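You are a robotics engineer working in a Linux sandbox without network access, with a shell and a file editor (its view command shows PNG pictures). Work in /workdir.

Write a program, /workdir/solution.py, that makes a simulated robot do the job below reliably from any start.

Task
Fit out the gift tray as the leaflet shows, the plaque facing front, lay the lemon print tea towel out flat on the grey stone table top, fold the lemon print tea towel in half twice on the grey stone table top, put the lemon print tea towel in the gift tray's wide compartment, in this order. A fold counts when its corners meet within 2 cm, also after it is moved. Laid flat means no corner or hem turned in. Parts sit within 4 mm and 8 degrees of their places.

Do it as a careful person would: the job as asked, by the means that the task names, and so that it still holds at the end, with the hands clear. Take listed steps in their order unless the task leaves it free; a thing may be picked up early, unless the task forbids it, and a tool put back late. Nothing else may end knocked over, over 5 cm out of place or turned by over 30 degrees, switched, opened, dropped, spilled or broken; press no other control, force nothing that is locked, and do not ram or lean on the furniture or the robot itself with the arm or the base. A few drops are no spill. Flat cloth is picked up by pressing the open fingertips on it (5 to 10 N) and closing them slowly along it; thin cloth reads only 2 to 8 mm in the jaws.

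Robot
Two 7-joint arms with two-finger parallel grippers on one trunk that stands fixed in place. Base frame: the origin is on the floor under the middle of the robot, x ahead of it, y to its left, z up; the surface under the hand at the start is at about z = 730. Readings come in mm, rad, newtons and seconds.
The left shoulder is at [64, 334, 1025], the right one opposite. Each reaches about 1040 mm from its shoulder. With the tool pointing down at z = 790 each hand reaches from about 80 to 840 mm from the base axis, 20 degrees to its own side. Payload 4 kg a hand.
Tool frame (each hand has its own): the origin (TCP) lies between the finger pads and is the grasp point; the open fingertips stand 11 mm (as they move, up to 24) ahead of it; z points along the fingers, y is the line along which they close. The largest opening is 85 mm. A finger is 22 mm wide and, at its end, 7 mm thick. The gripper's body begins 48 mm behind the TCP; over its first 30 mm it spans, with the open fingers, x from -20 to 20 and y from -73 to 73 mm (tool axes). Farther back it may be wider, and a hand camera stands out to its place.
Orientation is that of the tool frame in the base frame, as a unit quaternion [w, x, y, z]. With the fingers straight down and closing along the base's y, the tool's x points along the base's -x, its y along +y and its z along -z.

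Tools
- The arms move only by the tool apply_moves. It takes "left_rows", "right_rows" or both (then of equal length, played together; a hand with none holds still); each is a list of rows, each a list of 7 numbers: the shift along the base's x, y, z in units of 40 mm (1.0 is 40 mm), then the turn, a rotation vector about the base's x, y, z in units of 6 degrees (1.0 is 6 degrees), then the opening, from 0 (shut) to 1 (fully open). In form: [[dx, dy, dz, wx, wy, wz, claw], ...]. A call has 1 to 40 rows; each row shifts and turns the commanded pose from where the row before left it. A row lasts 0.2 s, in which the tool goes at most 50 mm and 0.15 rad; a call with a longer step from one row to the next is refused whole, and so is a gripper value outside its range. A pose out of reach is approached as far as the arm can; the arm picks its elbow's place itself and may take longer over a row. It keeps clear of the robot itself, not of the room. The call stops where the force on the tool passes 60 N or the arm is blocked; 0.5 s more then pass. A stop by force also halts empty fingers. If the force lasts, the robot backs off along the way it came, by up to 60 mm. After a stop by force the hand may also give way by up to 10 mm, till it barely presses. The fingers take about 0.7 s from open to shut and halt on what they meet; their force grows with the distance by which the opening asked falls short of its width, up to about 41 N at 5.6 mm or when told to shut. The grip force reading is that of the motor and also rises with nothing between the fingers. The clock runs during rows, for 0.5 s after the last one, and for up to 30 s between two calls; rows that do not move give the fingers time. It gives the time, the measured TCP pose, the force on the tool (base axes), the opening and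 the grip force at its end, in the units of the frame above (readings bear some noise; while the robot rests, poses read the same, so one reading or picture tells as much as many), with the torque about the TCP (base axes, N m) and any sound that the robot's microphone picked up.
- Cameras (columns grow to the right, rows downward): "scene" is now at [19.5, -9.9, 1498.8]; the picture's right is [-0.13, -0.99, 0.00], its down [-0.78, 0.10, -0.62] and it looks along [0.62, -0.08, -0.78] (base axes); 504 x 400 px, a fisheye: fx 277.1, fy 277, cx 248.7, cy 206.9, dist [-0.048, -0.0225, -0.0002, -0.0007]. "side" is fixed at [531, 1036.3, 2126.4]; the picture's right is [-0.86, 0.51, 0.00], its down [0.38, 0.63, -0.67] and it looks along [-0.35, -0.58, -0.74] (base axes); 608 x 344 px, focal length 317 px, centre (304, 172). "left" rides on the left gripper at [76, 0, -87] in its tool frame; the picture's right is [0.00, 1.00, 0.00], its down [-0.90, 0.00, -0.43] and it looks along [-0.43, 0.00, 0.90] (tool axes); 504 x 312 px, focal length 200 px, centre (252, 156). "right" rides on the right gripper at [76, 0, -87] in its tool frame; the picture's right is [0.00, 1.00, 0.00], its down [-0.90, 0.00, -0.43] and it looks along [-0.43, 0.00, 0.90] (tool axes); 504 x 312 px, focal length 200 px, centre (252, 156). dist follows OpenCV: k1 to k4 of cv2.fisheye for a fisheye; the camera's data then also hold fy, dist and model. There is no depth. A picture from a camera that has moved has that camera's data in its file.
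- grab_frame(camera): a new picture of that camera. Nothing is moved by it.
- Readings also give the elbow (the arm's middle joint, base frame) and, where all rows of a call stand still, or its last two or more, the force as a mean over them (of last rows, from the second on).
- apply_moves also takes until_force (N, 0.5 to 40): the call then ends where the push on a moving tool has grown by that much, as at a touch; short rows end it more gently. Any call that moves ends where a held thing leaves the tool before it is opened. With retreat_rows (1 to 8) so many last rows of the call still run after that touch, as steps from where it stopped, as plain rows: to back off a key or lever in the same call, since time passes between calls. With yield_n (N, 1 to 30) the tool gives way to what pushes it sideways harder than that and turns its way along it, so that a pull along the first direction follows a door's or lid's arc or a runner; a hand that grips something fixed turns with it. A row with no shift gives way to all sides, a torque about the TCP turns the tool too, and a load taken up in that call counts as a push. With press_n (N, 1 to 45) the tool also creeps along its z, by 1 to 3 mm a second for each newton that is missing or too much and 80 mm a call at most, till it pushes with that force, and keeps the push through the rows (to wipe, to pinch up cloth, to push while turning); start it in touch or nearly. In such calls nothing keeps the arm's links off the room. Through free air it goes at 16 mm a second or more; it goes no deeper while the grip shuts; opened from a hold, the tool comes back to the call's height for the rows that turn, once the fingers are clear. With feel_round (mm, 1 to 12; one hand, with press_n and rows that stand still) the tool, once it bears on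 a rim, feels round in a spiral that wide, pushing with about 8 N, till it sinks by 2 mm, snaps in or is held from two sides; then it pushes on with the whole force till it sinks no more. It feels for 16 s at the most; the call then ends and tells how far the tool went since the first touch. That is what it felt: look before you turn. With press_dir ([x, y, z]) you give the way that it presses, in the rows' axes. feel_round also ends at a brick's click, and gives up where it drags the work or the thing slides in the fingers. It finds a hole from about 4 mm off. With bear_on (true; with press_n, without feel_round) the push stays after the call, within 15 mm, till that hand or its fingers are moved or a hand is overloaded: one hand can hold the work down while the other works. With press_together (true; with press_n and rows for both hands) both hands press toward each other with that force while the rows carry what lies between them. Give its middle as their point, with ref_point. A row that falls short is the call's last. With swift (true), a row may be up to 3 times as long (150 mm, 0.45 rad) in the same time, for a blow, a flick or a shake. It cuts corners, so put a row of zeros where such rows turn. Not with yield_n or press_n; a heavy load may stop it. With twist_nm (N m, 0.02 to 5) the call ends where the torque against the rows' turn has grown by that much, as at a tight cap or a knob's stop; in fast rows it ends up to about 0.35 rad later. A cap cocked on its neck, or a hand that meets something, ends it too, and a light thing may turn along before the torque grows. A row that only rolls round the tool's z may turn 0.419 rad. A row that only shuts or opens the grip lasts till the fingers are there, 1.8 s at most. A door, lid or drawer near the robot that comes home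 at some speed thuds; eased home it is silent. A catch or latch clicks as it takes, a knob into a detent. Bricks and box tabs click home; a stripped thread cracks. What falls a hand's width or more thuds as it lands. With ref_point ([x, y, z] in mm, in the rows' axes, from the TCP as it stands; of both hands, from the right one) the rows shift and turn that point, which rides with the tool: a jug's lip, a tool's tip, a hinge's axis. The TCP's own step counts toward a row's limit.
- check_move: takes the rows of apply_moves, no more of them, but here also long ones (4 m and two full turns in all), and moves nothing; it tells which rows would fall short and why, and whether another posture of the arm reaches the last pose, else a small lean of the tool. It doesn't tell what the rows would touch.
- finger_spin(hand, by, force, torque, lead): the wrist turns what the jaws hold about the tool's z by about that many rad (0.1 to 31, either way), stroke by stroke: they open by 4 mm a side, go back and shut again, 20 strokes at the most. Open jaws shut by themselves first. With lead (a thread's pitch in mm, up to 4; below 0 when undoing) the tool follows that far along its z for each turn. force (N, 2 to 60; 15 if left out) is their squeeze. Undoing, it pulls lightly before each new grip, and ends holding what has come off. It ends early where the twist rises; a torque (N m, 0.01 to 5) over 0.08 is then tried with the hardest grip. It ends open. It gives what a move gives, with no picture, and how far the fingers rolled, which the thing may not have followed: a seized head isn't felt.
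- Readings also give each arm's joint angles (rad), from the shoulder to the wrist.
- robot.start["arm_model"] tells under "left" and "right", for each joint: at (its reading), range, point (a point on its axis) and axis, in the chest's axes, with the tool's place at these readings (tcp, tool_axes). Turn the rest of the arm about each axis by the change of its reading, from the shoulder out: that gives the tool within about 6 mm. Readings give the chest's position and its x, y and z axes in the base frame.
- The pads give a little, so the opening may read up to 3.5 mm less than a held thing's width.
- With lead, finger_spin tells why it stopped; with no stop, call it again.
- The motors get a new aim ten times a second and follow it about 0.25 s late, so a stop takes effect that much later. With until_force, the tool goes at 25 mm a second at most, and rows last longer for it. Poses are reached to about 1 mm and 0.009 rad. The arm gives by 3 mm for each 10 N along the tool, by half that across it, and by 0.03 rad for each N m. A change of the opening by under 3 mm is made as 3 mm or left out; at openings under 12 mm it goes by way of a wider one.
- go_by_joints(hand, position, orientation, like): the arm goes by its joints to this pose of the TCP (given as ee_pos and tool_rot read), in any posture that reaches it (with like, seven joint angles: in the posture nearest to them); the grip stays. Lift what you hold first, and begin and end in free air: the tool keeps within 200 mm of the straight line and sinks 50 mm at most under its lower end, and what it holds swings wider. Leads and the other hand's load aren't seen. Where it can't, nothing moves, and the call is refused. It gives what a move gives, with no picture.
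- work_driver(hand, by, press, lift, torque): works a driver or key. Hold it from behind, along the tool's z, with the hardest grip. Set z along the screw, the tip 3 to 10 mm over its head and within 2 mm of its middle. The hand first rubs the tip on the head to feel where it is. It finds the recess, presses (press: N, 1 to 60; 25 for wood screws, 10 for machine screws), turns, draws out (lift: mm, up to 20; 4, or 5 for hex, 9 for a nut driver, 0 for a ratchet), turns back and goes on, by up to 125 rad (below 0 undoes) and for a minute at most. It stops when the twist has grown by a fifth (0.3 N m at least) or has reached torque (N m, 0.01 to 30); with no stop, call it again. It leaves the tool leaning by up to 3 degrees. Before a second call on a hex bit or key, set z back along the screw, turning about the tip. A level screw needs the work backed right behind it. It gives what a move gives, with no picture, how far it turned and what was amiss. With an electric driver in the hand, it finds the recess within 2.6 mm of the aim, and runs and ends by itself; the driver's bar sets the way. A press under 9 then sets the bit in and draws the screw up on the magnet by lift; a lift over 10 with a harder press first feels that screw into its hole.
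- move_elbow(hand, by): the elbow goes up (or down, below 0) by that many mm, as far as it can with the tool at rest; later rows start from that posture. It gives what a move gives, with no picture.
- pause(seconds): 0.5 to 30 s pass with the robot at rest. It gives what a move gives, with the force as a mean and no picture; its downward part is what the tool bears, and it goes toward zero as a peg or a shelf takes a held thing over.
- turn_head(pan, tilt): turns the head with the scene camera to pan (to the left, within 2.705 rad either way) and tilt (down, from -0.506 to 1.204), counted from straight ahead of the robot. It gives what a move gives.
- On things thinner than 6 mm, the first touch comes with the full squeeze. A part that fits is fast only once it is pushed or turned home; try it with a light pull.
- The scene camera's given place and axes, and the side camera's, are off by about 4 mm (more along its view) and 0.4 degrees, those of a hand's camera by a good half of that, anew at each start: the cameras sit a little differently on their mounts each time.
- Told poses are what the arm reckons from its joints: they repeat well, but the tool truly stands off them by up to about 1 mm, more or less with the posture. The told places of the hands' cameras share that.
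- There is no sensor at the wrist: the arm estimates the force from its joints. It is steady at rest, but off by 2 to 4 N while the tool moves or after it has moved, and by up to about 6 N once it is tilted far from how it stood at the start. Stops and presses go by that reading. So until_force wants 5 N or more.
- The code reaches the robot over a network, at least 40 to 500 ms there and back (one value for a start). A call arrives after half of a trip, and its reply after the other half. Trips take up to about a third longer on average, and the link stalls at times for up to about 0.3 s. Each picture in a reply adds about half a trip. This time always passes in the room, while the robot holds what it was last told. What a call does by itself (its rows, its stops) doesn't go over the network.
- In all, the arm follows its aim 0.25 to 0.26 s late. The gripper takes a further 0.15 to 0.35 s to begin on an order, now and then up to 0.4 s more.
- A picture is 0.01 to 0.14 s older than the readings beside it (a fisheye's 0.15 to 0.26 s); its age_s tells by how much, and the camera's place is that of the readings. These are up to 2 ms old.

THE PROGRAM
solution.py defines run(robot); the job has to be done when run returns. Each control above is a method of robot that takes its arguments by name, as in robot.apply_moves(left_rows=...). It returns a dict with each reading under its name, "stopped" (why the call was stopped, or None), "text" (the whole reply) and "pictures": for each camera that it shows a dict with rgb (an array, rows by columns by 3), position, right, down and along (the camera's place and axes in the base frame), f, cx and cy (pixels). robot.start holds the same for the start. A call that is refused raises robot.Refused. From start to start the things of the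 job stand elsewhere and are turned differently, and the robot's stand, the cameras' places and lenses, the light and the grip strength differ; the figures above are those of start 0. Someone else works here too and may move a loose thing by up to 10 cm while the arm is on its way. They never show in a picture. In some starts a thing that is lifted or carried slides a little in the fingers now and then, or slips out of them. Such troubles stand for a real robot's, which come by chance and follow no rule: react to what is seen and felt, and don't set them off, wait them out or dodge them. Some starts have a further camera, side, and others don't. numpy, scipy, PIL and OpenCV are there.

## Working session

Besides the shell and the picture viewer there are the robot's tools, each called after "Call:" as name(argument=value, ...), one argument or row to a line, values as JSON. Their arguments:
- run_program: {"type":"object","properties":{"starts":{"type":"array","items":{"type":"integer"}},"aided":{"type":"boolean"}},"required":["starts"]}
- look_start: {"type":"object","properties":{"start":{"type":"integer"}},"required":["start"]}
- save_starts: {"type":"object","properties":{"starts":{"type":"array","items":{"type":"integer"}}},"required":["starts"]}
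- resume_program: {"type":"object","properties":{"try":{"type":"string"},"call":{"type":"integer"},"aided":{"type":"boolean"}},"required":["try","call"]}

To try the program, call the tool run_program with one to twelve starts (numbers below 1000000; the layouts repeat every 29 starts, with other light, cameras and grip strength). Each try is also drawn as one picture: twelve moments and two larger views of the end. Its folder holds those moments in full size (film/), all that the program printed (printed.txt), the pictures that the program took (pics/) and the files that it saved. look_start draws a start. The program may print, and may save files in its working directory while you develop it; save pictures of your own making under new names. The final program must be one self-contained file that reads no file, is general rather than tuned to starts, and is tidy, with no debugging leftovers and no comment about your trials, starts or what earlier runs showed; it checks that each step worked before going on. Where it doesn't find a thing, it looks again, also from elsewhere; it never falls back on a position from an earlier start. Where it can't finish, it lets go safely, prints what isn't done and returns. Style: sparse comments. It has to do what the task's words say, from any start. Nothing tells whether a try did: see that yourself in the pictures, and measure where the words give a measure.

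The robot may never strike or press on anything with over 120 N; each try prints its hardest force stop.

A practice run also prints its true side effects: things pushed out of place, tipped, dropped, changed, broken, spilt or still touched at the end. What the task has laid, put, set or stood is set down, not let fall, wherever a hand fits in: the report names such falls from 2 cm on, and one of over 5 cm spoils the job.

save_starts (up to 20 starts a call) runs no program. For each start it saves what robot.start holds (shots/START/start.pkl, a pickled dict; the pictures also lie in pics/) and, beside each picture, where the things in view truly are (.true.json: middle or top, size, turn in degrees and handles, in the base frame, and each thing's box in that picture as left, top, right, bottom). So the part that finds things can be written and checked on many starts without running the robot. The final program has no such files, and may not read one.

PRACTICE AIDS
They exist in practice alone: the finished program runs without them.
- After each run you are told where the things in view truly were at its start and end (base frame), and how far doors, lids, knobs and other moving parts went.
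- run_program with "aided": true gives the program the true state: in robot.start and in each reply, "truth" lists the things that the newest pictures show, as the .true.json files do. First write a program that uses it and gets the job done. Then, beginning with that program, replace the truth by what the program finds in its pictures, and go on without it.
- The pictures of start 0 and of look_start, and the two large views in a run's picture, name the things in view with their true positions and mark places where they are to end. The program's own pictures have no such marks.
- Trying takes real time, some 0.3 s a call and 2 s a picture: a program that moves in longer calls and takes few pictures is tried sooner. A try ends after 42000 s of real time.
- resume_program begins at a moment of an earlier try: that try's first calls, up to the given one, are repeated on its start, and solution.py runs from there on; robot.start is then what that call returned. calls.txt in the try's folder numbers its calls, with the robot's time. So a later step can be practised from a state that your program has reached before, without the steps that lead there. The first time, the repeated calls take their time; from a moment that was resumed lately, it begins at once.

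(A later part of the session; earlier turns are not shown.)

```bash
cd /workdir && cat src/g_scene.py | sed -n 1,140p; cat x36.py; cat xy.py
```

```text
LEVEL = 730.0
TABLE_DEEP, TABLE_HALF = 800.0, 600.0
TABLE_EDGES = np.vstack([edge([0, -560, 0], [0, 560, 0], [-1, 0, 0], 29), edge([30, TABLE_HALF, 0], [700, TABLE_HALF, 0], [0, 1, 0], 16)])
LEAFLET_EDGES = np.vstack([edge([-195, -96, 3], [195, -96, 3], [0, -135, -262], 10),
                           edge([-210, -85, 24], [-210, 20, 228], [-1, 0, 0], 8), edge([210, -85, 24], [210, 20, 228], [1, 0, 0], 6)])
BOARD_HALF, BOARD_TOP = np.array([85.0, 140.0]), 8.0
BOARD_EDGES = rectangle(6 * UP, BOARD_HALF, (22, 14))
TRAY_FLOOR, INSERT_TOP, TRAY_TOP = 6.0, 18.0, 36.0
RINGS = {"blue": (100, -98), "yellow": (100, -40), "green": (100, 18), "orange": (100, 76)}
RING_RADIUS = 23.2
SLOT, GROOVES = (100, 116), (54, 0)
TRAY_EDGES = np.vstack([np.r_[at(ring, INSERT_TOP) + RING_RADIUS * direction(a), -direction(a)]
                        for ring in RINGS.values() for a in range(0, 360, 10)])
TRAY_RIM = rectangle(TRAY_TOP * UP, (150, 138), (24, 24))
HUES = {"blue": (238, 42, 0.18), "green": (115, 42, 0.18), "yellow": (53, 13, 0.4), "orange": (29, 12, 0.66),
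        "wood": (27, 14, 0.25)}


def likeness(colour, name, saturation=None):
    """From 0 to 1: how much each pixel has the named colour."""
    if name == "brown":
        r, g, b = np.moveaxis(np.log(cv2.GaussianBlur(colour, (0, 0), 0.8) + 0.03), -1, 0)
        return ramp(r - g, 0.09, 0.21) * ramp(r - 2 * g + b - 0.06 * np.maximum(r, -1), -0.04, 0.04) * ramp(g - b, -0.04, 0.04)
    hue, width, least = HUES[name]
    least = saturation or least
    hsv = cv2.cvtColor(colour, cv2.COLOR_RGB2HSV)
    return ramp(-abs(wrap(hsv[..., 0] - hue)), -1.2 * width, -0.8 * width) * ramp(hsv[..., 1], least - 0.1, least + 0.1)


def stone(colour):
    light, yellow, red = tints(colour)
    return ramp(-np.hypot(yellow, 3 * red), -0.45, -0.08) * ramp(light, 0.35, 0.8)


def remounted(pic, mount):
    """The picture with its camera shifted (mm) and turned (degrees) in its own axes."""
    axes = np.array([pic["right"], pic["down"], pic["along"]])
    right, down, along = Rotation.from_rotvec(np.radians(mount[3:])).as_matrix() @ axes
    return dict(pic, position=pic["position"] + mount[:3] @ axes, right=right, down=down, along=along)


class Surveyor(Seer):
    """Finds the table and what stands on it."""

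    def __init__(self, robot):
        super().__init__(robot)
        self.table = Place([250, -250, LEVEL], 0)
        self.tray = self.board = None
        self.mount = np.zeros(6)

    def frame(self, camera):
        pic = super().frame(camera)
        return remounted(pic, self.mount) if camera == "right" else pic

    def gaze(self, target):
        line = target - self.robot.start["pictures"]["scene"]["position"]
        self.call("turn_head", pan=float(np.radians(heading(line))), tilt=float(min(np.arctan2(-line[2], norm(line[:2])), 1.2)))
        return self.frame("scene")

    def table_in(self, pics):
        views, base = [(pic, stone(pic["colour"])) for pic in pics], Place(LEVEL * UP, 0)
        guesses = grid_of(np.arange(100, 450, 25), np.arange(-750, 400, 25), np.arange(-21, 22, 3))
        guess = best_of(contrast(views, base, TABLE_EDGES[::2], 35), guesses)
        guess, _ = climb(contrast(views, base, TABLE_EDGES, 16), guess, (12, 12, 1.5), 2)
        place, _, fits = snapped(views, Place(at(guess, LEVEL), guess[2]), TABLE_EDGES, (24, 14))
        return place if min(fits.any(0)[:29].sum(), fits.any(0)[29:].sum()) > 5 else None

    def set_table(self, place):
        """The table stands in a corner of the room; in front of it, the side wall has a door."""
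        self.table = place
        self.solids["room"] = [box(place, (-2000, -1500, -800), (2000, -TABLE_HALF, 2000)),
                               box(place, (-2000, -1500, -800), (-80, 160 - TABLE_HALF, 2000)),
                               box(place, (TABLE_DEEP - 40, -1500, -800), (2000, 2000, 2000))]

    def leaflet_in(self, pics):
        views = [(pic, np.log(np.clip(ndimage.grey_closing(pic["colour"][..., 0], 5), 0.7, 2))) for pic in pics]
        guesses = grid_of(np.arange(420, 721, 20), np.arange(-440, 441, 20), np.arange(-130, -49, 8))
        guess = best_of(contrast(views, self.table, LEAFLET_EDGES, 18), guesses)
        guess, _ = climb(contrast(views, self.table, LEAFLET_EDGES, 14), guess, (8, 8, 3), 1)
        guess, score = climb(contrast(views, self.table, LEAFLET_EDGES, 7), guess, (6, 6, 2), 2)
        return Place(self.table.out(at(guess, 0)), self.table.yaw + guess[2]), score

    def tray_in(self, pic):
        """Looks for the row of coloured rings; a ring with its part in it counts half."""
        middle = on_level(pic, [pic["cx"], 0.75 * pic["cy"]], self.floor())
        sheet = Sheet(Place(middle, 0), (-330, -330), (330, 330), 3)
        colour, seen = sheet.draw([pic], INSERT_TOP)
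        radius = 3 * np.hypot(*np.mgrid[-11:12, -11:12])
        ring, around = abs(radius - 19.5) < 3.5, abs(radius - 29) < 3.5
        maps = [cv2.filter2D(likeness(colour, name, 0.35) * seen, -1, ring / ring.sum() - around / around.sum()) for name in RINGS]
        maps = [np.minimum(m, 0.6) * cv2.filter2D(stone(colour) * seen, -1, around / around.sum()) for m in maps]
        best = (-np.inf,)
        for yaw in range(0, 360, 2):
            shifts = Place([0, 0, 0], yaw).out([at(ring, 0) for ring in RINGS.values()]) / sheet.step
            total = sum(np.roll(m, -np.round(shift[:2]).astype(int), (0, 1)) for m, shift in zip(maps, shifts))
            best = max(best, (total.max(), total.argmax(), yaw))
        return self.tray_near(pic, Place(sheet.point(np.unravel_index(best[1], seen.shape)), best[2]))

    def tray_near(self, pic, place):
        return snapped([(pic, pic["colour"].min(-1))], place, TRAY_EDGES, (7, 5, 4))

    def tray_by_rim(self, pic):
        """Looks for the wooden rim near the tray's last place; this works with the rings covered too."""
        views = [(pic, likeness(pic["colour"], "wood"))]
        guesses = grid_of(np.arange(-126, 127, 7), np.arange(-126, 127, 7), np.arange(-30, 31, 3))
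        guess = best_of(contrast(views, self.tray, TRAY_RIM[1::3], 6), guesses)
        return snapped(views, self.tray.inner(at(guess, 0), guess[2]), TRAY_RIM, (10, 8))

    def board_in(self, pic, enough=0.4):
        """The place at which the board's edges fit best; its last place if none fits."""
        sheet = Sheet(self.table, (5, 15 - TABLE_HALF), (TABLE_DEEP - 10, TABLE_HALF - 20), 3)
        colour, seen = sheet.draw([pic], BOARD_TOP)
        seen &= self.room(sheet.points + UP, ("tray", "leaflet")) > 60
        found, guesses = [(self.board, enough)], grid_of(np.arange(-42, 43, 7), np.arange(-42, 43, 7), np.arange(-180, 0, 4))
        for saturation in (0.25, 0.15):
            views, places = [(pic, likeness(pic["colour"], "wood", saturation))], [self.board]
            for blob in blobs(closed(opened((likeness(colour, "wood", saturation) > 0.5) & seen, 2), 4), 2000)[:1]:
                middle = Place(sheet.points[blob].mean(0), self.table.yaw)
                guess = best_of(contrast(views, middle, BOARD_EDGES[::2], 9), guesses)
                places.append(middle.inner(at(guess, 0), guess[2]))
            for place, _, fits in (snapped(views, place, BOARD_EDGES, (14, 8)) for place in places if place):
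                found.append((place, fits.mean()))
        return max(found, key=lambda pair: pair[1])[0]

    def set_tray(self, place):
        self.tray = place
        blocks = [((-150, -138), (150, 138), TRAY_FLOOR), ((58, -138), (150, 138), INSERT_TOP),
                  ((-150, -138), (-142, 138), TRAY_TOP), ((142, -138), (150, 138), TRAY_TOP),
                  ((-150, -138), (150, -130), TRAY_TOP), ((-150, 130), (150, 138), TRAY_TOP)]
        self.solids["tray"] = [box(place, (*low, -50), (*high, top)) for low, high, top in blocks]

    def follow_tray(self, pic):
        """Tells whether the tray shows about where it was."""
        place, _, fits = self.tray_near(pic, self.tray)
        if fits.mean() > 0.3:
            self.set_tray(place)
        return fits.mean() > 0.3


class Z(Y):
    drop=False
    def hover(s,h,p,R):
        if s.drop:
            s.drop=False; way=s.route(h,p,R,s.floor()+CARRY_HEIGHT); k=max(int(s.rng.uniform(.05,.85)*len(way))-2,1); c=s.claw[h]
            with suppress(Slipped): s.move({h:[(*w,c) for w in way[:k]]+[(*w,min(c+.4,1)) for w in way[k:min(k+5,len(way)-1)]]})
            raise Slipped('DROPPED')
        super().hover(h,p,R)
    def locate(s,part,last):
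        r=super().locate(part,last); o=thing(s,NAMES[part.name]); P('  located',type(r).__name__,I(s.table.into(o['centre'])),'tray',I(s.tray.into(o['centre'])),'c%d'%len(LOG)); return r
    def topple(s):
        try: super().topple(); P('  toppled c%d'%len(LOG))
        except Trouble as e: P('    TROUBLE topple',e,'c%d'%len(LOG)); raise
    def hand_over(s):
        P('  edges',s.width('right'),'c%d'%len(LOG)); super().hand_over(); P('  handed',tdiff(s,DIVIDER,s.places[DIVIDER]),'c%d'%len(LOG))
    def clear_hands(s):
        super().clear_hands()
        if time.time()-T0>s.limit: raise Lost('late')
@guarded
def run(robot):
    g=Z(robot); g.rng=np.random.default_rng(int(robot.start['pictures']['scene']['rgb'].sum()))
    pic=g.survey(); g.note(DIVIDER, g.board.inner([60, 0, BOARD_TOP + 23])); g.note(PLAQUE, g.board.inner([-27.6, 121.5, BOARD_TOP + 30], -90)); g.take_stock(pic,PARTS)
    for part,g.limit in ((DIVIDER,420),(PLAQUE,900)):
        g.drop=True
        try: g.fit(part); P('DONE',part.name,'r=%.0f'%(time.time()-T0))
        except Trouble as e: P('FAILED',e,'c=%d'%len(LOG))
I=lambda v:str(np.round(np.nan_to_num(v,posinf=99)).astype(int).tolist()).replace(' ','')
def sides(c): q=c.squared(); return I([norm(q[i]-q[(i+1)%4]) for i in range(4)])
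class Late(Exception): pass
class Y(Dev):
    limit=5200; verbose=0; stage=''
    def snap(s,m,cams=(),fr=None):
        for h in cams: s.frame(h)
        fr=fr or s.pack
        P('  ',m,'c=%d'%len(LOG),gaps(s)[-1] if s.stage=='stow' else '',I(fr.into(cor(s))),I([fr.into(s.pos(h)+TIP*s.rot(h)[:,2]) for h in HANDS]),*[s.width(h) for h in HANDS])
    def unwind(s,h,limit=1.6):
        j=s.joints(h); n=len(LOG); super().unwind(h,limit)
        if len(LOG)>n: P('UNWIND',h,limit,n,L(j),L(s.joints(h)))
    def next_lay(s,c):
        if time.time()-T0>s.limit: raise Late
        return super().next_lay(c)
    def pinch_both(s,lift,o,shear=0):
        if shear: P('   shear %.0f'%shear)
        super().pinch_both(lift,o,shear)
    def named(s,name,f,*a):
        s.stage=name
        try: return f(*a)
        except Trouble as e: P('X',name,str(e)[:130]); raise
        finally: s.stage=''
    def first_fold(s,*a): return s.named('f1',super().first_fold,*a)
    def second_fold(s,*a): return s.named('f2',super().second_fold,*a)
    def stow(s,*a): return s.named('stow',super().stow,*a)
    def take_out(s): P('TAKE OUT'); return s.named('out',super().take_out)
    def trace(s,flap,h,*a):
        s.tracer=h; super().trace(flap,h,*a); s.tracer=None; s.snap('traced',(h,))
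    tracer=None
    def move(s,*a,**k):
        r=super().move(*a,**k)
        if s.tracer and s.verbose: s.snap('.',(s.tracer,))
        return r
    def unroll(s,h,*a):
        s.snap('unroll',HANDS if s.verbose else (h,)); super().unroll(h,*a)
    def folded(s,size,*a):
        try: return super().folded(size,*a)
        finally:
            c=s.last; two=size==QUARTERED
            P('FOLD%d'%(1+two),sides(c),'%.2f'%(c.area/c.box()[1].prod()),*[I(c.recess(k)) for k in (0,3)[two:]],'gap',gaps(s)[-1] if two else I(gaps(s)[:2]),'c=%d'%len(LOG))
    def view_tray(s):
        c,off=super().view_tray(); k=np.linalg.norm(c.quad()-s.tray.out([-141,-128,0]),axis=1).argmin()
        P('TRAY %.2f'%(off[c.mask]<(103,136)).all(1).mean(),sides(c),I(c.recess(k)),'gap',gaps(s)[-1],I(s.tray.into(cor(s))),round(tw(s)['top_z']-730),'c=%d'%len(LOG)); return c,off
    def curl(s,place):
        r=super().curl(place); C=cor(s); k=np.linalg.norm(C-place.origin,axis=1).argmin(); s.k=k
        P('   curl%d %.1f true'%(k,r[1]),I(Place(r[0],place.yaw).into(C[k])),'c=%d'%len(LOG)); return r
    def crimp(s,tip,inward):
        super().crimp(tip,inward); P('   crimp ->',I(Place(tip,heading(inward)).into(cor(s)[s.k])))
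    def has_all(s,flap,h):
        r=super().has_all(flap,h); P('   has_all',r,s.width(h),'c=%d'%(len(LOG)-1)); return r
```

```bash
cd /workdir && for s in 206 215 216; do echo "=== $s"; grep -v '^$' runs/083_start$s/out.txt | awk '/PED/{n++} n>=2' | cut -c1-170 | head -40; done
```

```text
=== 206
    TROUBLE PED c107 [306.0, 178.0, 150.0] 34.0
    peer 0.36 [191.2, 26.6, 431.4] tilt0/115
    peer 0.38 [36.0, -498.6, 14.4] tilt0/90
    peer 0.27 [22.9, -20.7, -45.9] tilt0/28
    peer 0.32 [-322.9, -82.9, 312.1] tilt0/44
    peer 0.40 [-97.5, 518.6, 102.9] tilt0/145
    peer 0.37 [-84.4, 391.9, -83.8] tilt0/15
    peer 0.31 [181.0, 240.0, -217.3] tilt0/70
    peer 0.31 [-282.2, -313.3, -12.2] tilt0/98
    peer 0.32 [-76.2, -47.0, -556.0] tilt0/100
FAILED the plaque is not to be seen c=200
=== 215
    TROUBLE PED c104 [330.0, -37.0, 149.0] 33.9
    peer 0.43 [-46.7, 187.3, 13.8] tilt90/18
    peer 0.41 [60.8, 178.1, 58.5] tilt90/150
    peer 0.28 [194.6, 9.1, 87.8] tilt90/29
    peer 0.18 [-3.5, 234.3, -141.3] tilt90/23
    peer 0.51 [-15.3, -188.6, -72.2] tilt90/103
    peer 0.39 [89.3, -126.3, -56.6] tilt90/91
    peer 0.35 [69.5, 236.9, -96.4] tilt90/29
    peer 0.38 [153.2, 145.2, -38.3] tilt90/18
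    peer 0.43 [106.1, 132.8, 0.0] tilt90/0
    peer 0.41 [-13.7, -162.7, -28.4] tilt90/53
FAILED the plaque is not to be seen c=193
=== 216
    TROUBLE PED c106 [298.0, 298.0, 149.0] 33.9
    peer 0.56 [-1.5, -4.6, 0.0] tilt115/88
    peer 0.25 [80.5, 103.9, -57.1] tilt115/14
    peer 0.38 [343.5, 35.5, 11.3] tilt115/23
    peer 0.44 [13.0, -128.7, -283.2] tilt115/90
    peer 0.40 [13.0, -360.8, 20.7] tilt115/90
    peer 0.32 [72.9, -17.2, -189.8] tilt115/80
    peer 0.29 [-323.3, 17.1, -43.3] tilt115/10
    peer 0.00 [13.0, 759.7, -451.2] tilt115/90
FAILED the plaque is not to be seen c=178
```

```bash
cd /workdir && cat sb.py | head -30; for s in 206 215 216 208 211 209; do echo $s; ls runs/083_start$s/pics | tail -40 | tr '\n' ' ' | cut -c1-400; echo; done; ls runs/083_start206
```

```text
"""sb.py RUN scale cols start:first-last[:cam] ...: grabbed pictures of several starts"""
from lib import *
k=float(sys.argv[2]); sel=[]
for a in sys.argv[4:]:
    s,r,*cam=a.split(':'); run=f'{sys.argv[1]}_start{s}'; lo,hi=map(int,(r+'-'+r).split('-')[:2]); L=pickle.load(open(f'runs/{run}/log.pkl','rb'))
    fs=[f for f in sorted(glob.glob(f'runs/{run}/pics/*.png')) if not os.path.basename(f).startswith('000')]
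    idx=[i+1 for i,e in enumerate(L) if e[0]=='grab_frame']
    if len(fs)!=len(idx): print('count',len(fs),len(idx))
    sel+=[(f,f'{s} {c} {f[-9:-4]}') for f,c in zip(fs[-len(idx):],idx) if lo<=c<=hi and (not cam or cam[0] in f.split('/')[-1])]
cv2.imwrite('v/b.png',mont([cv2.resize(cv2.imread(f)[20:280,62:442],None,fx=k,fy=k,interpolation=cv2.INTER_AREA) for f,c in sel],int(sys.argv[3]),[c for f,c in sel]))
206
174_right.json 174_right.png 179_right.json 179_right.png 182_right.json 182_right.png 185_right.json 185_right.png 189_right.json 189_right.png 194_right.json 194_right.png 196_right.json 196_right.png 199_right.json 199_right.png 201_right.json 201_right.png 203_right.json 203_right.png 207_right.json 207_right.png 211_right.json 211_right.png 214_right.json 214_right.png 218_right.json 218_righ

215
171_right.json 171_right.png 173_right.json 173_right.png 176_right.json 176_right.png 181_right.json 181_right.png 183_right.json 183_right.png 187_right.json 187_right.png 190_right.json 190_right.png 192_right.json 192_right.png 195_right.json 195_right.png 199_right.json 199_right.png 204_right.json 204_right.png 207_right.json 207_right.png 209_right.json 209_right.png 212_right.json 212_righ

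216
155_right.json 155_right.png 157_right.json 157_right.png 160_right.json 160_right.png 164_right.json 164_right.png 166_right.json 166_right.png 172_right.json 172_right.png 175_right.json 175_right.png 181_right.json 181_right.png 183_right.json 183_right.png 185_right.json 185_right.png 188_right.json 188_right.png 190_right.json 190_right.png 193_right.json 193_right.png 197_right.json 197_righ

208
230_right.json 230_right.png 233_right.json 233_right.png 237_right.json 237_right.png 242_right.json 242_right.png 245_right.json 245_right.png 251_right.json 251_right.png 253_right.json 253_right.png 256_right.json 256_right.png 262_right.json 262_right.png 264_right.json 264_right.png 267_right.json 267_right.png 273_right.json 273_right.png 278_right.json 278_right.png 283_right.json 283_righ

211
175_right.json 175_right.png 179_right.json 179_right.png 184_right.json 184_right.png 188_right.json 188_right.png 193_right.json 193_right.png 197_right.json 197_right.png 202_right.json 202_right.png 206_right.json 206_right.png 211_right.json 211_right.png 215_right.json 215_right.png 220_right.json 220_right.png 224_right.json 224_right.png 229_right.json 229_right.png 232_right.json 232_righ

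209
134_right.json 134_right.png 150_right.json 150_right.png 153_right.json 153_right.png 159_right.json 159_right.png 162_right.json 162_right.png 164_right.json 164_right.png 167_right.json 167_right.png 170_right.json 170_right.png 174_right.json 174_right.png 176_right.json 176_right.png 193_right.json 193_right.png 196_right.json 196_right.png 205_right.json 205_right.png 208_right.json 208_righ

calls.txt
film
film.png
log.pkl
out.txt
pics
printed.txt
solution.py
```

```bash
cd /workdir && cat t64.py; python3 t64.py 083_start206 "plaque" 105 125 | tail -5;  python3 t64.py 083_start215 "plaque" 102 125 | tail -5; python3 t64.py 083_start211 "plaque" 112 125 | tail -3; python3 t64.py 083_start208 "plaque" 97 125 | tail -3; python3 t64.py 083_start209 "plaque" 117 170 | tail -8
```

```text
from lib import *
run,name,a,b=sys.argv[1],sys.argv[2],int(sys.argv[3]),int(sys.argv[4])
L=pickle.load(open(f'runs/{run}/log.pkl','rb'))
last=None
for i,e in enumerate(L[a-1:b],a):
    t=e[2].get('truth')
    if not t: continue
    o=[x for x in (t.values() if isinstance(t,dict) else t) if any(n in x['name'] for n in name.split(','))]
    s=[(x['name'][:8],np.round(x.get('centre',x.get('top'))).astype(int).tolist(),round(x.get('yaw',0)),x.get('tilt')) for x in o]
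    if s!=last: print(i,e[0][:5],s)
    last=s
102 apply [('gift pla', [518, 60, 768], -86, 0)]
103 apply [('gift pla', [518, 60, 792], -86, 0)]
104 apply [('gift pla', [542, -206, 760], -168, 90)]
105 apply [('gift pla', [542, -206, 760], 12, 90)]
97 apply [('gift pla', [515, -597, 738], -105, 90)]
155 apply [('gift pla', [452, -466, 766], 120, 165)]
156 apply [('gift pla', [476, -452, 738], 120, 90)]
```

```bash
cd /workdir && python3 t64.py 083_start206 "plaque" 100 200 | tail -5; python3 t64.py 083_start211 "plaque" 100 200 | tail -5; python3 sb.py 083 1.0 4 206:108-114 215:105-112 216:107-119 211:113-120 208:98-110
```

```text
(no output)
```

View /workdir/v/b.png

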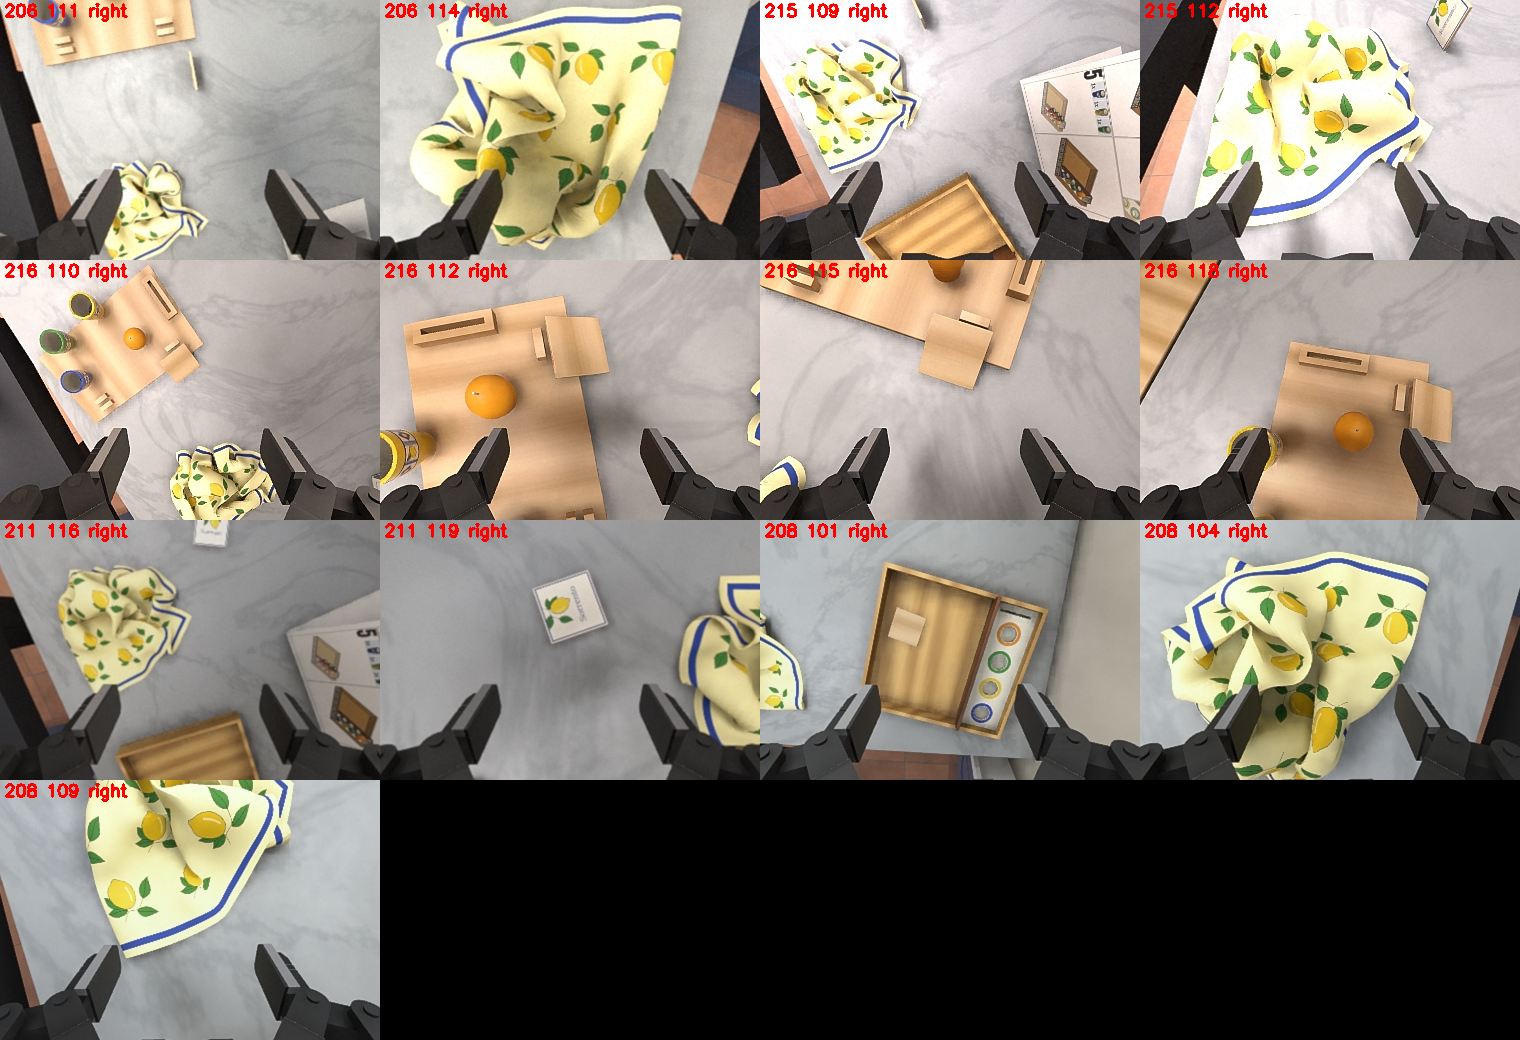

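```bash
cd /workdir; cat t8.py | head -40; ls shots | tr '\n' ' '; python3 - <<'E'
import pickle,numpy as np
for run,a,b in (('083_start209',158,178),('083_start213',148,158),('083_start212',172,178)):
    L=pickle.load(open(f'runs/{run}/log.pkl','rb'))
    print(run)
    for i,e in enumerate(L[a-1:b],a):
        r=e[2]
        print(i,e[0][:8],r.get('right_ee_pos'),np.round(r.get('right_tool_rot',[0]),2),r.get('right_elbow'),np.round(r.get('right_joint angles',[0]),1),str(r.get('stopped'))[:30])
E
```

```text
from lib import *
import time
LF=pickle.load(open('leaflets.pkl','rb'))
def world(s,cls=Fitter):
    g=cls(Still(start(s))); T=truth(s); g.set_table(tbl(s)); g.set_tray(plc(T['wooden gift tray'])); g.set_board(plc(T['cup board']))
    g.solids['leaflet']=[easel(plc(LF[s]) if s in LF else g.table.inner([600,-290,0],-90),(-215,-104,-50),(215,96,270),26)]
    for p in PARTS:
        o=T[NAMES[p.name]]; g.note(p,Place(o['centre'],o['yaw']-(90 if p is PLAQUE else 0),p.lying if o['tilt']>10 else 0))
    return g
if __name__=='__main__':
  for s in range(29):
    g=world(s); txt=[]; t0=time.time()
    for p in PARTS:
        t=''
        for k in range(4):
            try: c,f=g.plan(p)
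            except Trouble: t+='NONE'; break
            t+='%s%.1f@%d%s%s>'%('L' if c.hand=='left' else '',c.cost,PITCHES[c.pitch],'W' if c.across==60 else '','ly' if c.target.place.tilt>1 else ''); g.note(p,c.target.place)
            if f: break
        g.note(p,g.seat(p)); txt.append(t[:-1] if t.count('>')>1 or c.cost>1 or 'NONE' in t else '.')
    print(s,' '.join(txt))
0 1 10 11 12 13 14 15 16 17 18 19 2 20 21 22 23 24 25 26 27 28 3 4 5 6 7 8 9 083_start209
158 apply_mo [399.9, -475.6, 1029.2] [-0.01  0.99  0.09  0.1 ] [74.9, -352.1, 1445.1] [-0.8  0.1 -0.3  1.9 -0.1  1.   0.7] None
159 grab_fra None [0] None [0] None
160 apply_mo [470.7, -366.2, 824.9] [ 0.18  0.7  -0.66  0.19] [276.0, -159.0, 1342.1] [ 0.7  0.7  0.6  2.   0.2  0.7 -1.9] None
161 move_elb [470.7, -366.4, 825.1] [ 0.18  0.7  -0.66  0.19] [289.9, -212.1, 1357.1] [ 0.5  0.7  0.3  2.   0.5  0.7 -2.2] None
162 grab_fra None [0] None [0] None
163 apply_mo [402.8, -430.4, 844.3] [ 0.03  1.   -0.06 -0.03] [228.0, -422.9, 1399.1] [-0.5  0.5 -0.3  2.   0.3  0.7 -0.2] None
164 move_elb [402.7, -430.4, 844.0] [ 0.03  1.   -0.06 -0.03] [230.1, -418.0, 1399.9] [-0.4  0.5 -0.3  2.   0.3  0.7 -0.2] None
165 apply_mo [429.9, -481.7, 845.3] [-0.06  0.93  0.36  0.08] [180.1, -531.0, 1374.9] [-1.   0.6 -0.7  2.   0.3  0.7  1. ] stopped in row 7 (right hand):
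166 apply_mo [438.3, -458.2, 866.2] [-0.06  0.93  0.36  0.08] [179.2, -510.8, 1386.1] [-1.   0.6 -0.7  2.   0.2  0.7  0.9] None
167 move_elb [437.9, -457.9, 865.6] [-0.06  0.93  0.36  0.08] [196.0, -466.9, 1399.1] [-0.8  0.5 -0.4  2.  -0.   0.7  1.2] None
168 apply_mo [440.0, -500.1, 844.3] [-0.06  0.88  0.45  0.12] [187.1, -522.1, 1377.0] [-1.   0.6 -0.5  1.9 -0.   0.7  1.5] None
169 move_elb [440.0, -500.0, 844.3] [-0.06  0.88  0.45  0.12] [203.0, -496.9, 1384.0] [-0.8  0.6 -0.3  1.9 -0.2  0.7  1.6] None
170 grab_fra None [0] None [0] None
171 apply_mo [433.3, -492.1, 824.3] [-0.05  0.92  0.37  0.12] [209.1, -491.1, 1384.1] [-0.8  0.6 -0.3  2.  -0.2  0.5  1.5] None
172 move_elb [433.4, -492.1, 824.3] [-0.05  0.92  0.37  0.12] [209.1, -491.1, 1384.1] [-0.8  0.6 -0.3  2.  -0.2  0.5  1.5] None
173 grab_fra None [0] None [0] None
174 apply_mo [451.4, -463.0, 880.5] [-0.08  0.92  0.27  0.29] [126.1, -523.9, 1392.9] [-1.2  0.5 -0.6  2.2 -0.7  0.4  1.9] None
175 move_elb [451.0, -462.7, 879.9] [-0.08  0.92  0.27  0.29] [153.0, -491.9, 1402.1] [-1.   0.5 -0.3  2.2 -1.   0.5  2.1] None
176 apply_mo [457.7, -463.5, 872.9] [-0.08  0.91  0.25  0.33] [150.0, -514.0, 1391.9] [-1.1  0.5 -0.4  2.2 -1.2  0.5  2.4] stopped in row 3 (right hand):
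177 apply_mo [461.3, -438.3, 893.3] [-0.08  0.91  0.25  0.32] [144.1, -484.0, 1407.1] [-1.   0.4 -0.4  2.3 -1.2  0.5  2.3] None
178 move_elb [461.5, -438.6, 893.0] [-0.08  0.91  0.25  0.33] [149.0, -479.0, 1407.9] [-1.   0.4 -0.4  2.3 -1.2  0.5  2.3] None
083_start213
148 apply_mo [501.8, -391.5, 824.4] [ 0.18  0.69 -0.67  0.19] [297.1, -141.0, 1317.0] [ 0.7  0.8  0.8  1.9  0.   0.7 -1.7] None
149 move_elb [501.8, -391.9, 824.5] [ 0.18  0.69 -0.67  0.19] [309.9, -224.0, 1346.0] [ 0.4  0.7  0.3  1.9  0.5  0.7 -2.1] None
150 grab_fra None [0] None [0] None
151 apply_mo [432.7, -445.8, 843.5] [ 0.03  0.99 -0.14  0.01] [232.0, -423.8, 1396.9] [-0.5  0.5 -0.3  2.   0.3  0.7 -0.3] None
152 move_elb [432.4, -446.0, 843.9] [ 0.03  0.99 -0.14  0.01] [231.0, -424.1, 1398.0] [-0.5  0.5 -0.3  2.   0.3  0.7 -0.3] None
153 apply_mo [442.9, -485.0, 844.0] [-0.03  0.98  0.15  0.08] [192.1, -504.0, 1385.2] [-0.9  0.6 -0.6  2.   0.3  0.6  0.5] stopped in row 6 (right hand):
154 apply_mo [448.4, -460.5, 863.9] [-0.03  0.98  0.15  0.08] [186.8, -483.9, 1395.1] [-0.8  0.5 -0.6  2.   0.2  0.6  0.5] None
155 move_elb [448.2, -460.8, 864.1] [-0.03  0.98  0.15  0.08] [199.2, -448.9, 1404.1] [-0.7  0.5 -0.3  2.   0.   0.6  0.7] None
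156 apply_mo [451.8, -507.2, 845.3] [-0.03  0.96  0.27  0.12] [183.8, -512.8, 1383.0] [-0.9  0.6 -0.5  2.   0.1  0.5  1. ] stopped in row 4 (right hand):
157 move_elb [451.5, -508.2, 845.5] [-0.03  0.96  0.26  0.12] [196.9, -488.9, 1390.1] [-0.8  0.5 -0.3  2.  -0.1  0.5  1.2] None
158 grab_fra None [0] None [0] None
083_start212
172 apply_mo [385.6, -439.9, 845.5] [ 0.05  0.99 -0.15 -0.03] [223.2, -408.9, 1404.9] [-0.4  0.4 -0.3  2.1  0.3  0.7 -0.4] None
173 move_elb [385.5, -439.9, 845.2] [ 0.06  0.99 -0.15 -0.03] [223.2, -408.9, 1404.9] [-0.4  0.4 -0.3  2.1  0.3  0.7 -0.4] None
174 apply_mo [395.7, -480.4, 845.3] [-0.05  0.97  0.22  0.04] [173.0, -509.0, 1389.1] [-1.   0.5 -0.6  2.   0.3  0.7  0.7] None
175 move_elb [396.5, -480.6, 845.2] [-0.05  0.97  0.22  0.04] [190.0, -472.9, 1399.0] [-0.8  0.5 -0.4  2.   0.1  0.7  0.9] None
176 apply_mo [422.0, -509.8, 849.9] [-0.05  0.89  0.44  0.12] [167.0, -521.1, 1384.0] [-1.   0.6 -0.5  2.   0.   0.6  1.5] stopped in row 5 (right hand):
177 apply_mo [429.4, -486.0, 870.5] [-0.05  0.89  0.44  0.12] [164.0, -499.0, 1396.0] [-1.   0.5 -0.5  2.   0.   0.7  1.4] None
178 move_elb [429.8, -485.9, 870.3] [-0.05  0.89  0.44  0.12] [179.0, -473.1, 1401.9] [-0.8  0.5 -0.3  2.  -0.2  0.7  1.6] None
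```

```bash
cd /workdir && for s in 211 208 209; do echo "=== $s"; grep -v '^$' runs/083_start$s/out.txt | awk '/PED/{n++} n>=2' | cut -c1-170 | head -14; head -5 runs/083_start$s/out.txt | cut -c1-200; done; sed -n 140,221p src/g_scene.py
```

```text
=== 211
    TROUBLE PED c112 [318.0, -26.0, 150.0] 34.1
    peer 0.86 [36.0, -187.1, 236.0] tilt0/90
  located Plaque [301,385,38] tray [-801,124,38] c122
    TROUBLE plaque cannot be reached c122 [406.0, 12.0, 88.0] 85.2
    peer 0.86 [36.0, -187.5, 235.7] tilt0/90
  located Plaque [301,385,38] tray [-801,124,38] c130
    TROUBLE plaque cannot be reached c130 [408.0, 13.0, 88.0] 85.2
    peer 0.84 [36.0, -188.1, 235.1] tilt0/90
  located Plaque [301,385,38] tray [-801,124,38] c138
    TROUBLE plaque cannot be reached c138 [407.0, 13.0, 89.0] 85.2
    peer 0.86 [36.0, -188.3, 234.9] tilt0/90
  located Plaque [301,385,38] tray [-801,124,38] c146
    TROUBLE plaque cannot be reached c146 [407.0, 12.0, 89.0] 85.2
    peer 0.87 [36.0, -187.1, 236.0] tilt0/90
divider r cost 0.0 0 w6 seat c35
    see [-0.8, 1.0, 0.0]
    TROUBLE PED c43 [211.0, -141.0, 149.0] 34.1
    peer 0.95 [-1.2, -0.5, -1.1] tilt88/99
  located Part [212,-78,11] tray [-345,5,11] c55
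=== 208
    TROUBLE PED c97 [328.0, -444.0, 150.0] 34.0
    peer 0.41 [91.7, -3.5, 289.7] tilt90/107
    peer 0.97 [-0.0, -0.4, 0.2] tilt90/90
  located Back [290,-302,8] tray [-95,36,8] c117
    TROUBLE topple the plaque cannot be turned over c117
    peer 0.31 [-0.0, -2.0, 1.5] tilt90/90
    peer 0.41 [101.0, -4.9, 286.6] tilt90/109
    peer 0.97 [-0.0, -0.4, 0.1] tilt90/90
  located Back [290,-302,8] tray [-95,36,8] c145
    TROUBLE topple the plaque cannot be turned over c145
    peer 0.30 [-0.0, -2.2, 1.2] tilt90/90
    peer 0.41 [103.4, -7.3, 285.5] tilt90/110
    peer 0.97 [0.0, -0.1, -0.5] tilt90/90
  located Back [290,-302,8] tray [-95,36,8] c173
divider r cost 0.0 0 w6 seat c24
    see [-0.5, 1.1, 0.0]
    TROUBLE PED c34 [203.0, -202.0, 150.0] 34.0
    peer 0.99 [-2.0, -1.5, -0.2] tilt89/90
  located Part [191,-77,5] tray [-294,-107,5] c46
=== 209
    TROUBLE PED c117 [320.0, 2.0, 150.0] 34.0
    peer 0.59 [186.4, -354.6, -305.8] tilt0/75
    peer 0.39 [-277.9, 243.5, -77.0] tilt0/17
    peer 0.92 [36.0, -255.1, 245.0] tilt0/90
  located Back [316,372,38] tray [-728,224,38] c142
    see [36.0, 243.3, 256.5] tilt0/90
  toppled c157
  ! 165 ['stopped in row 7 (right hand): the arm was blocked (upper arm on something outside); the commanded pose is now the measured one']
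    peer 0.89 [-0.0, -0.5, 0.8] tilt90/90
  located Plaque [241,-343,8] tray [-45,2,8] c170
plaque r cost 7.9 -50 w60 bench0 c170
    see [-0.0, -0.4, 0.7] tilt90/90
  ! 176 ['stopped in row 3 (right hand): the arm was blocked (upper arm on something outside); the commanded pose is now the measured one']
UNWIND right 1.2 178 [-1.0, 0.4, -0.4, 2.3, -1.2, 0.5, 2.3] [0.0, 0.2, -0.0, 1.5, 0.0, 1.4, -0.0]
divider r cost 0.0 0 w6 seat c34
    see [1.1, 0.1, 0.0]
    TROUBLE PED c43 [244.0, -263.0, 150.0] 34.0
    peer 0.71 [-2.0, -301.6, 262.7] tilt93/90
    peer 0.99 [-2.0, 0.3, -0.2] tilt93/90

    def set_board(self, place):
        self.board = place
        blocks = [(-BOARD_HALF, BOARD_HALF, BOARD_TOP), ((46, -112), (74, -84), 20), ((46, 84), (74, 112), 20),
                  ((-66, 108), (10, 136), 20)]
        self.solids["board"] = [box(place, (*low, -50), (*high, top)) for low, high, top in blocks]

    def overview(self, v, u=220, yaw=0, h="right"):
        yaws = self.table.yaw + yaw + np.array([0, -15, 15, -30, 30, -45, 45, -60, 60])
        return self.look(h, self.table.out([u, v, 0]), 400, yaws, 12)

    def find_tray(self):
        first = -380 if self.tray is None else max(self.table.into(self.tray.origin)[1], -380)
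        for v, u in ((first, 190), (-300, 300), (0, 220), (380, 220)):
            pic = self.overview(v, u)
            place, _, rings = self.tray_in(pic)
            rim = snapped([(pic, likeness(pic["colour"], "wood"))], place, TRAY_RIM, (8,))[2]
            if rings.mean() > 0.3 and rings.mean() + rim.mean() > 0.8:
                self.set_tray(place)
                return pic
            if self.tray:
                place, _, rim = self.tray_by_rim(pic)
                if rim.mean() > 0.38:
                    self.set_tray(place)
                    self.follow_tray(pic)
                    return pic
        raise Trouble("the tray is not to be seen")

    def find_board(self):
        for k, spot in enumerate(((385, 190, 85), (300, 280, 60), (420, 170, 40), (0, 220, 0), (-380, 220, 0))):
            pic = self.overview(*spot)
            place = self.board_in(pic, max(0.6 - k / 10, 0.4))
            if place:
                self.set_board(place)
                return pic
        raise Trouble("the board with the parts is not to be seen")

    def survey(self):
        """Gives a picture of the board."""
        self.wake()
        self.park("left", 55)
        scenes = []
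        for pan in (-20, 0, -45):
            scenes.append(self.gaze(at(560 * direction(pan), LEVEL)))
            table = self.table_in(scenes)
            if table:
                break
        else:
            raise Trouble("the table is not to be seen")
        self.set_table(table)
        pics = [self.find_tray()]
        scenes.append(self.gaze(table.out([400, -150, 0])))
        pics.append(self.find_board())
        scenes.append(self.frame("scene"))
        self.set_table(snapped([(pic, stone(pic["colour"])) for pic in pics], table, TABLE_EDGES, (30, 12, 8))[0])
        self.leaflet = self.leaflet_in(scenes)[0]
        self.solids["leaflet"] = [easel(self.leaflet, (-215, -104, -50), (215, 96, 270), 26)]
        self.calibrate(pics[0])
        pic = remounted(pics[1], self.mount)
        self.set_board(self.board_in(pic))
        return pic

    def calibrate(self, overview):
        """Learns how the right camera sits on its mount by looking at the rings with the hand turned several ways."""
        p, pics = self.tray.out([45, 0, 125]), [overview]
        yaws = sorted(self.tray.yaw + np.arange(0, 360, 90), key=lambda yaw: wrap(yaw - self.arm["right"].azimuth(p)))
        for yaw in yaws:
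            if self.cost("right", p, tool(yaw), JAW) < 2.5:
                self.travel("right", p, tool(yaw))
                pics.append(self.frame("right"))
        marks, rings = [], TRAY_EDGES[:, :3] + RING_RADIUS * TRAY_EDGES[:, 3:]
        for pic in pics:
            _, points, fits = self.tray_in(pic)
            marks.append((pic, project(pic, points[fits]), rings[fits[0]]))

        def misses(x):
            tray = self.tray.inner(at(x[6:8], 0), x[8])
            spots = [on_level(remounted(pic, x[:6]), uv, self.floor() + INSERT_TOP) - tray.out(ring) for pic, uv, ring in marks]
            return np.r_[np.linalg.norm(np.vstack(spots), axis=1) - RING_RADIUS - x[9], x[:3] / 3, x[3:6] * 3, x[9] * 3]
        x = least_squares(misses, np.zeros(10), loss="soft_l1").x
        self.mount = x[:6]
        self.set_tray(self.tray.inner(at(x[6:8], 0), x[8]))
```

```bash
cd /workdir && python3 - <<'E'
import pickle,numpy as np
for run,a,b,h in (('083_start205',50,69,'right'),('083_start207',52,60,'left')):
    L=pickle.load(open(f'runs/{run}/log.pkl','rb'))
    print(run)
    for i,e in enumerate(L[a-1:b],a):
        r=e[2]
        if e[0]!='grab_frame': print(i,e[0][:8],np.round(r.get(h+'_ee_pos')),np.round(r.get(h+'_elbow')),np.round(r.get(h+'_joint angles',[0]),1),r.get(h+'_gripper_width'),np.round(r.get(h+'_contact_force')),str(r.get('stopped'))[:20])
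E
sed -n 5,16p runs/083_start205/out.txt | cut -c1-220; sed -n 5,12p runs/083_start207/out.txt | cut -c1-260; python3 sb.py 083 1.0 4 205:34-75
```

```text
083_start205
50 move_elb [  85. -603.  838.] [ -46. -488. 1400.] [-2.1  0.5 -0.3  2.2 -0.3  0.7  1.7] 85.2 [-0.  0.  0.] None
51 apply_mo [  75. -620.  838.] [-112. -470. 1382.] [-2.4  0.6 -0.5  2.2 -0.4  0.6  2.3] 85.2 [-0.  1. -0.] None
52 move_elb [  75. -619.  838.] [ -70. -488. 1393.] [-2.2  0.5 -0.3  2.3 -0.6  0.7  2.5] 85.2 [-1.  1.  0.] None
54 apply_mo [-209. -406.  846.] [ -83. -461. 1398.] [-2.4  0.5  0.8  2.2 -0.4  0.9  0.9] 85.2 [ 0. -1. -0.] None
55 move_elb [-210. -406.  846.] [ -89. -417. 1409.] [-2.6  0.4  0.5  2.2 -0.3  0.8  0.7] 85.2 [-0. -0. -0.] None
56 apply_mo [-132. -125.  846.] [-303. -347. 1237.] [-3.1  1.   1.6  2.2 -0.9  1.4  1.4] 85.2 [ 0. -1.  0.] None
57 apply_mo [-108. -132.  866.] [-289. -347. 1260.] [-3.1  1.   1.7  2.2 -0.8  1.4  1.5] 85.2 [-1. -0. -0.] None
58 move_elb [-108. -132.  866.] [-233. -342. 1327.] [-3.1  0.8  1.5  2.2 -0.7  1.2  1.3] 85.2 [ 1.  0. -1.] None
59 apply_mo [-108. -133.  931.] [-199. -371. 1354.] [-2.9  0.7  1.7  2.1 -0.6  1.3  1.2] 85.2 [-0.  0. -2.] None
60 go_by_jo [-326. -336.  911.] [ -91. -462. 1395.] [-2.4  0.5  1.1  2.  -0.6  1.   1.1] 85.2 [ 0.  0. -1.] None
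61 go_by_jo [-221. -787.  992.] [  24. -464. 1422.] [-1.8  0.3  0.6  1.8 -0.6  0.7  1.2] 85.2 [-1.  1. -1.] None
62 go_by_jo [-197. -805. 1004.] [  17. -435. 1430.] [-1.9  0.3  0.4  1.9 -0.8  0.5  1.4] 85.2 [ 1. -1.  0.] stopped (right hand)
63 go_by_jo [-116. -813. 1016.] [  35. -409. 1437.] [-1.8  0.2  0.3  2.  -0.8  0.5  1.2] 85.2 [ 1.  2. -0.] stopped (right hand)
64 go_by_jo [   8. -805. 1032.] [  58. -353. 1445.] [-1.4  0.   0.4  2.1 -0.4  0.4  1.4] 85.9 [-2.  2. -0.] stopped (right hand)
65 go_by_jo [   6. -802. 1032.] [  58. -350. 1445.] [-1.4  0.   0.4  2.1 -0.3  0.4  1.3] 85.2 [-0.  0. -2.] stopped (right hand)
66 go_by_jo [  10. -800. 1030.] [  58. -348. 1445.] [-1.4  0.   0.4  2.1 -0.3  0.3  1.3] 85.2 [-2.  2. -1.] stopped (right hand)
67 go_by_jo [  14. -801. 1031.] [  59. -350. 1445.] [-1.3  0.   0.4  2.1 -0.3  0.4  1.1] 85.2 [-3.  2. -2.] stopped (right hand)
68 go_by_jo [  16. -802. 1033.] [  60. -353. 1445.] [-1.3  0.   0.4  2.1 -0.2  0.4  1. ] 85.2 [-5.  1. -1.] stopped (right hand)
69 apply_mo [311. -54. 886.] [ 164. -212. 1415.] [ 0.9  0.4 -0.3  2.1  0.7  0.8 -1.9] 85.2 [0. 2. 1.] None
083_start207
52 apply_mo [ 301.  674. 1081.] [ 169.  391. 1427.] [-0.5  0.3  0.7  1.5 -0.2  1.5  0.2] 85.3 [ 0. -2.  0.] None
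53 apply_mo [ 301.  674. 1081.] [ 169.  391. 1427.] [-0.5  0.3  0.7  1.5 -0.2  1.5  0.2] 85.3 [-1. -0.  0.] None
54 apply_mo [ 568.   85. 1016.] [ 287.  315. 1379.] [ 0.1  0.6  0.1  1.5 -0.9  1.2  0.3] 28.4 [-1.  3.  1.] None
55 apply_mo [568.  36. 967.] [ 309.  295. 1362.] [ 0.2  0.6  0.   1.5 -0.9  1.1  0.4] 28.4 [-1.  1. -1.] None
56 apply_mo [567.   7. 938.] [ 323.  278. 1349.] [ 0.2  0.7  0.   1.5 -1.   1.   0.4] 28.4 [-1.  4.  2.] None
57 apply_mo [569.   7. 943.] [ 325.  283. 1348.] [ 0.2  0.7  0.   1.5 -1.   1.   0.4] 14.0 [2. 2. 5.] None
58 apply_mo [570.   6. 946.] [ 326.  287. 1348.] [ 0.2  0.7  0.   1.5 -1.   1.   0.4] 23.5 [-0.  2.  0.] None
59 apply_mo [567.  32. 991.] [ 302.  301. 1368.] [ 0.1  0.6  0.   1.5 -1.   1.1  0.4] 23.5 [ 0.  2. -1.] None
60 apply_mo [567.  32. 990.] [ 303.  301. 1367.] [ 0.1  0.6  0.   1.5 -1.   1.1  0.4] 23.5 [ 0.  2. -1.] None
    peer 0.74 [8.0, -59.4, -240.3] tilt21/90
  ! 56 ['right hand out of reach, approached as far as the arm can: row 10 (row 10: joint 1 at its end (1 is at the shoulder); short by 26.']
  ! 62 ['stopped (right hand): the force on the tool passed its limit at 80 N (the readings are from after the stop); the commanded pose is']
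  ! 63 ['stopped (right hand): the force on the tool passed its limit at 60 N (the readings are from after the stop); the commanded pose is']
  ! 64 ['stopped (right hand): the force on the tool passed its limit at 79 N (the readings are from after the stop); the commanded pose is']
  ! 65 ['stopped (right hand): the force on the tool passed its limit at 88 N (the readings are from after the stop); the commanded pose is']
  ! 66 ['stopped (right hand): the force on the tool passed its limit at 80 N (the readings are from after the stop); the commanded pose is']
  ! 67 ['stopped (right hand): the force on the tool passed its limit at 79 N (the readings are from after the stop); the commanded pose is']
  ! 68 ['stopped (right hand): the force on the tool passed its limit at 73 N (the readings are from after the stop); the commanded pose is']
UNWIND right 1.2 58 [-3.1, 0.8, 1.5, 2.2, -0.7, 1.2, 1.3] [-1.3, 0.0, 0.4, 2.1, -0.2, 0.4, 1.0]
    peer 0.14 [384.2, -82.7, 1.0] tilt21/0
    peer 0.71 [-21.0, 625.0, -206.3] tilt21/90
  located Part [214,-4,21] tray [-406,80,21] c45
  edges 46.4 c52
  ! 58 ["left hand out of reach, approached as far as the arm can: row 1 (row 1: the arm can't take that pose from this posture; short by 0"]
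    TROUBLE other hand does not get the divider c59 [287.0, 376.0, 210.0] 44.3
    peer 0.81 [0.0, -159.4, 297.4] tilt90/90
  located Part [334,499,3] tray [-890,262,3] c73
    TROUBLE divider is not in the fingers c80 [62.0, 638.0, 16.0] 36.7
    peer 0.99 [-0.0, -0.5, -0.3] tilt90/90
```

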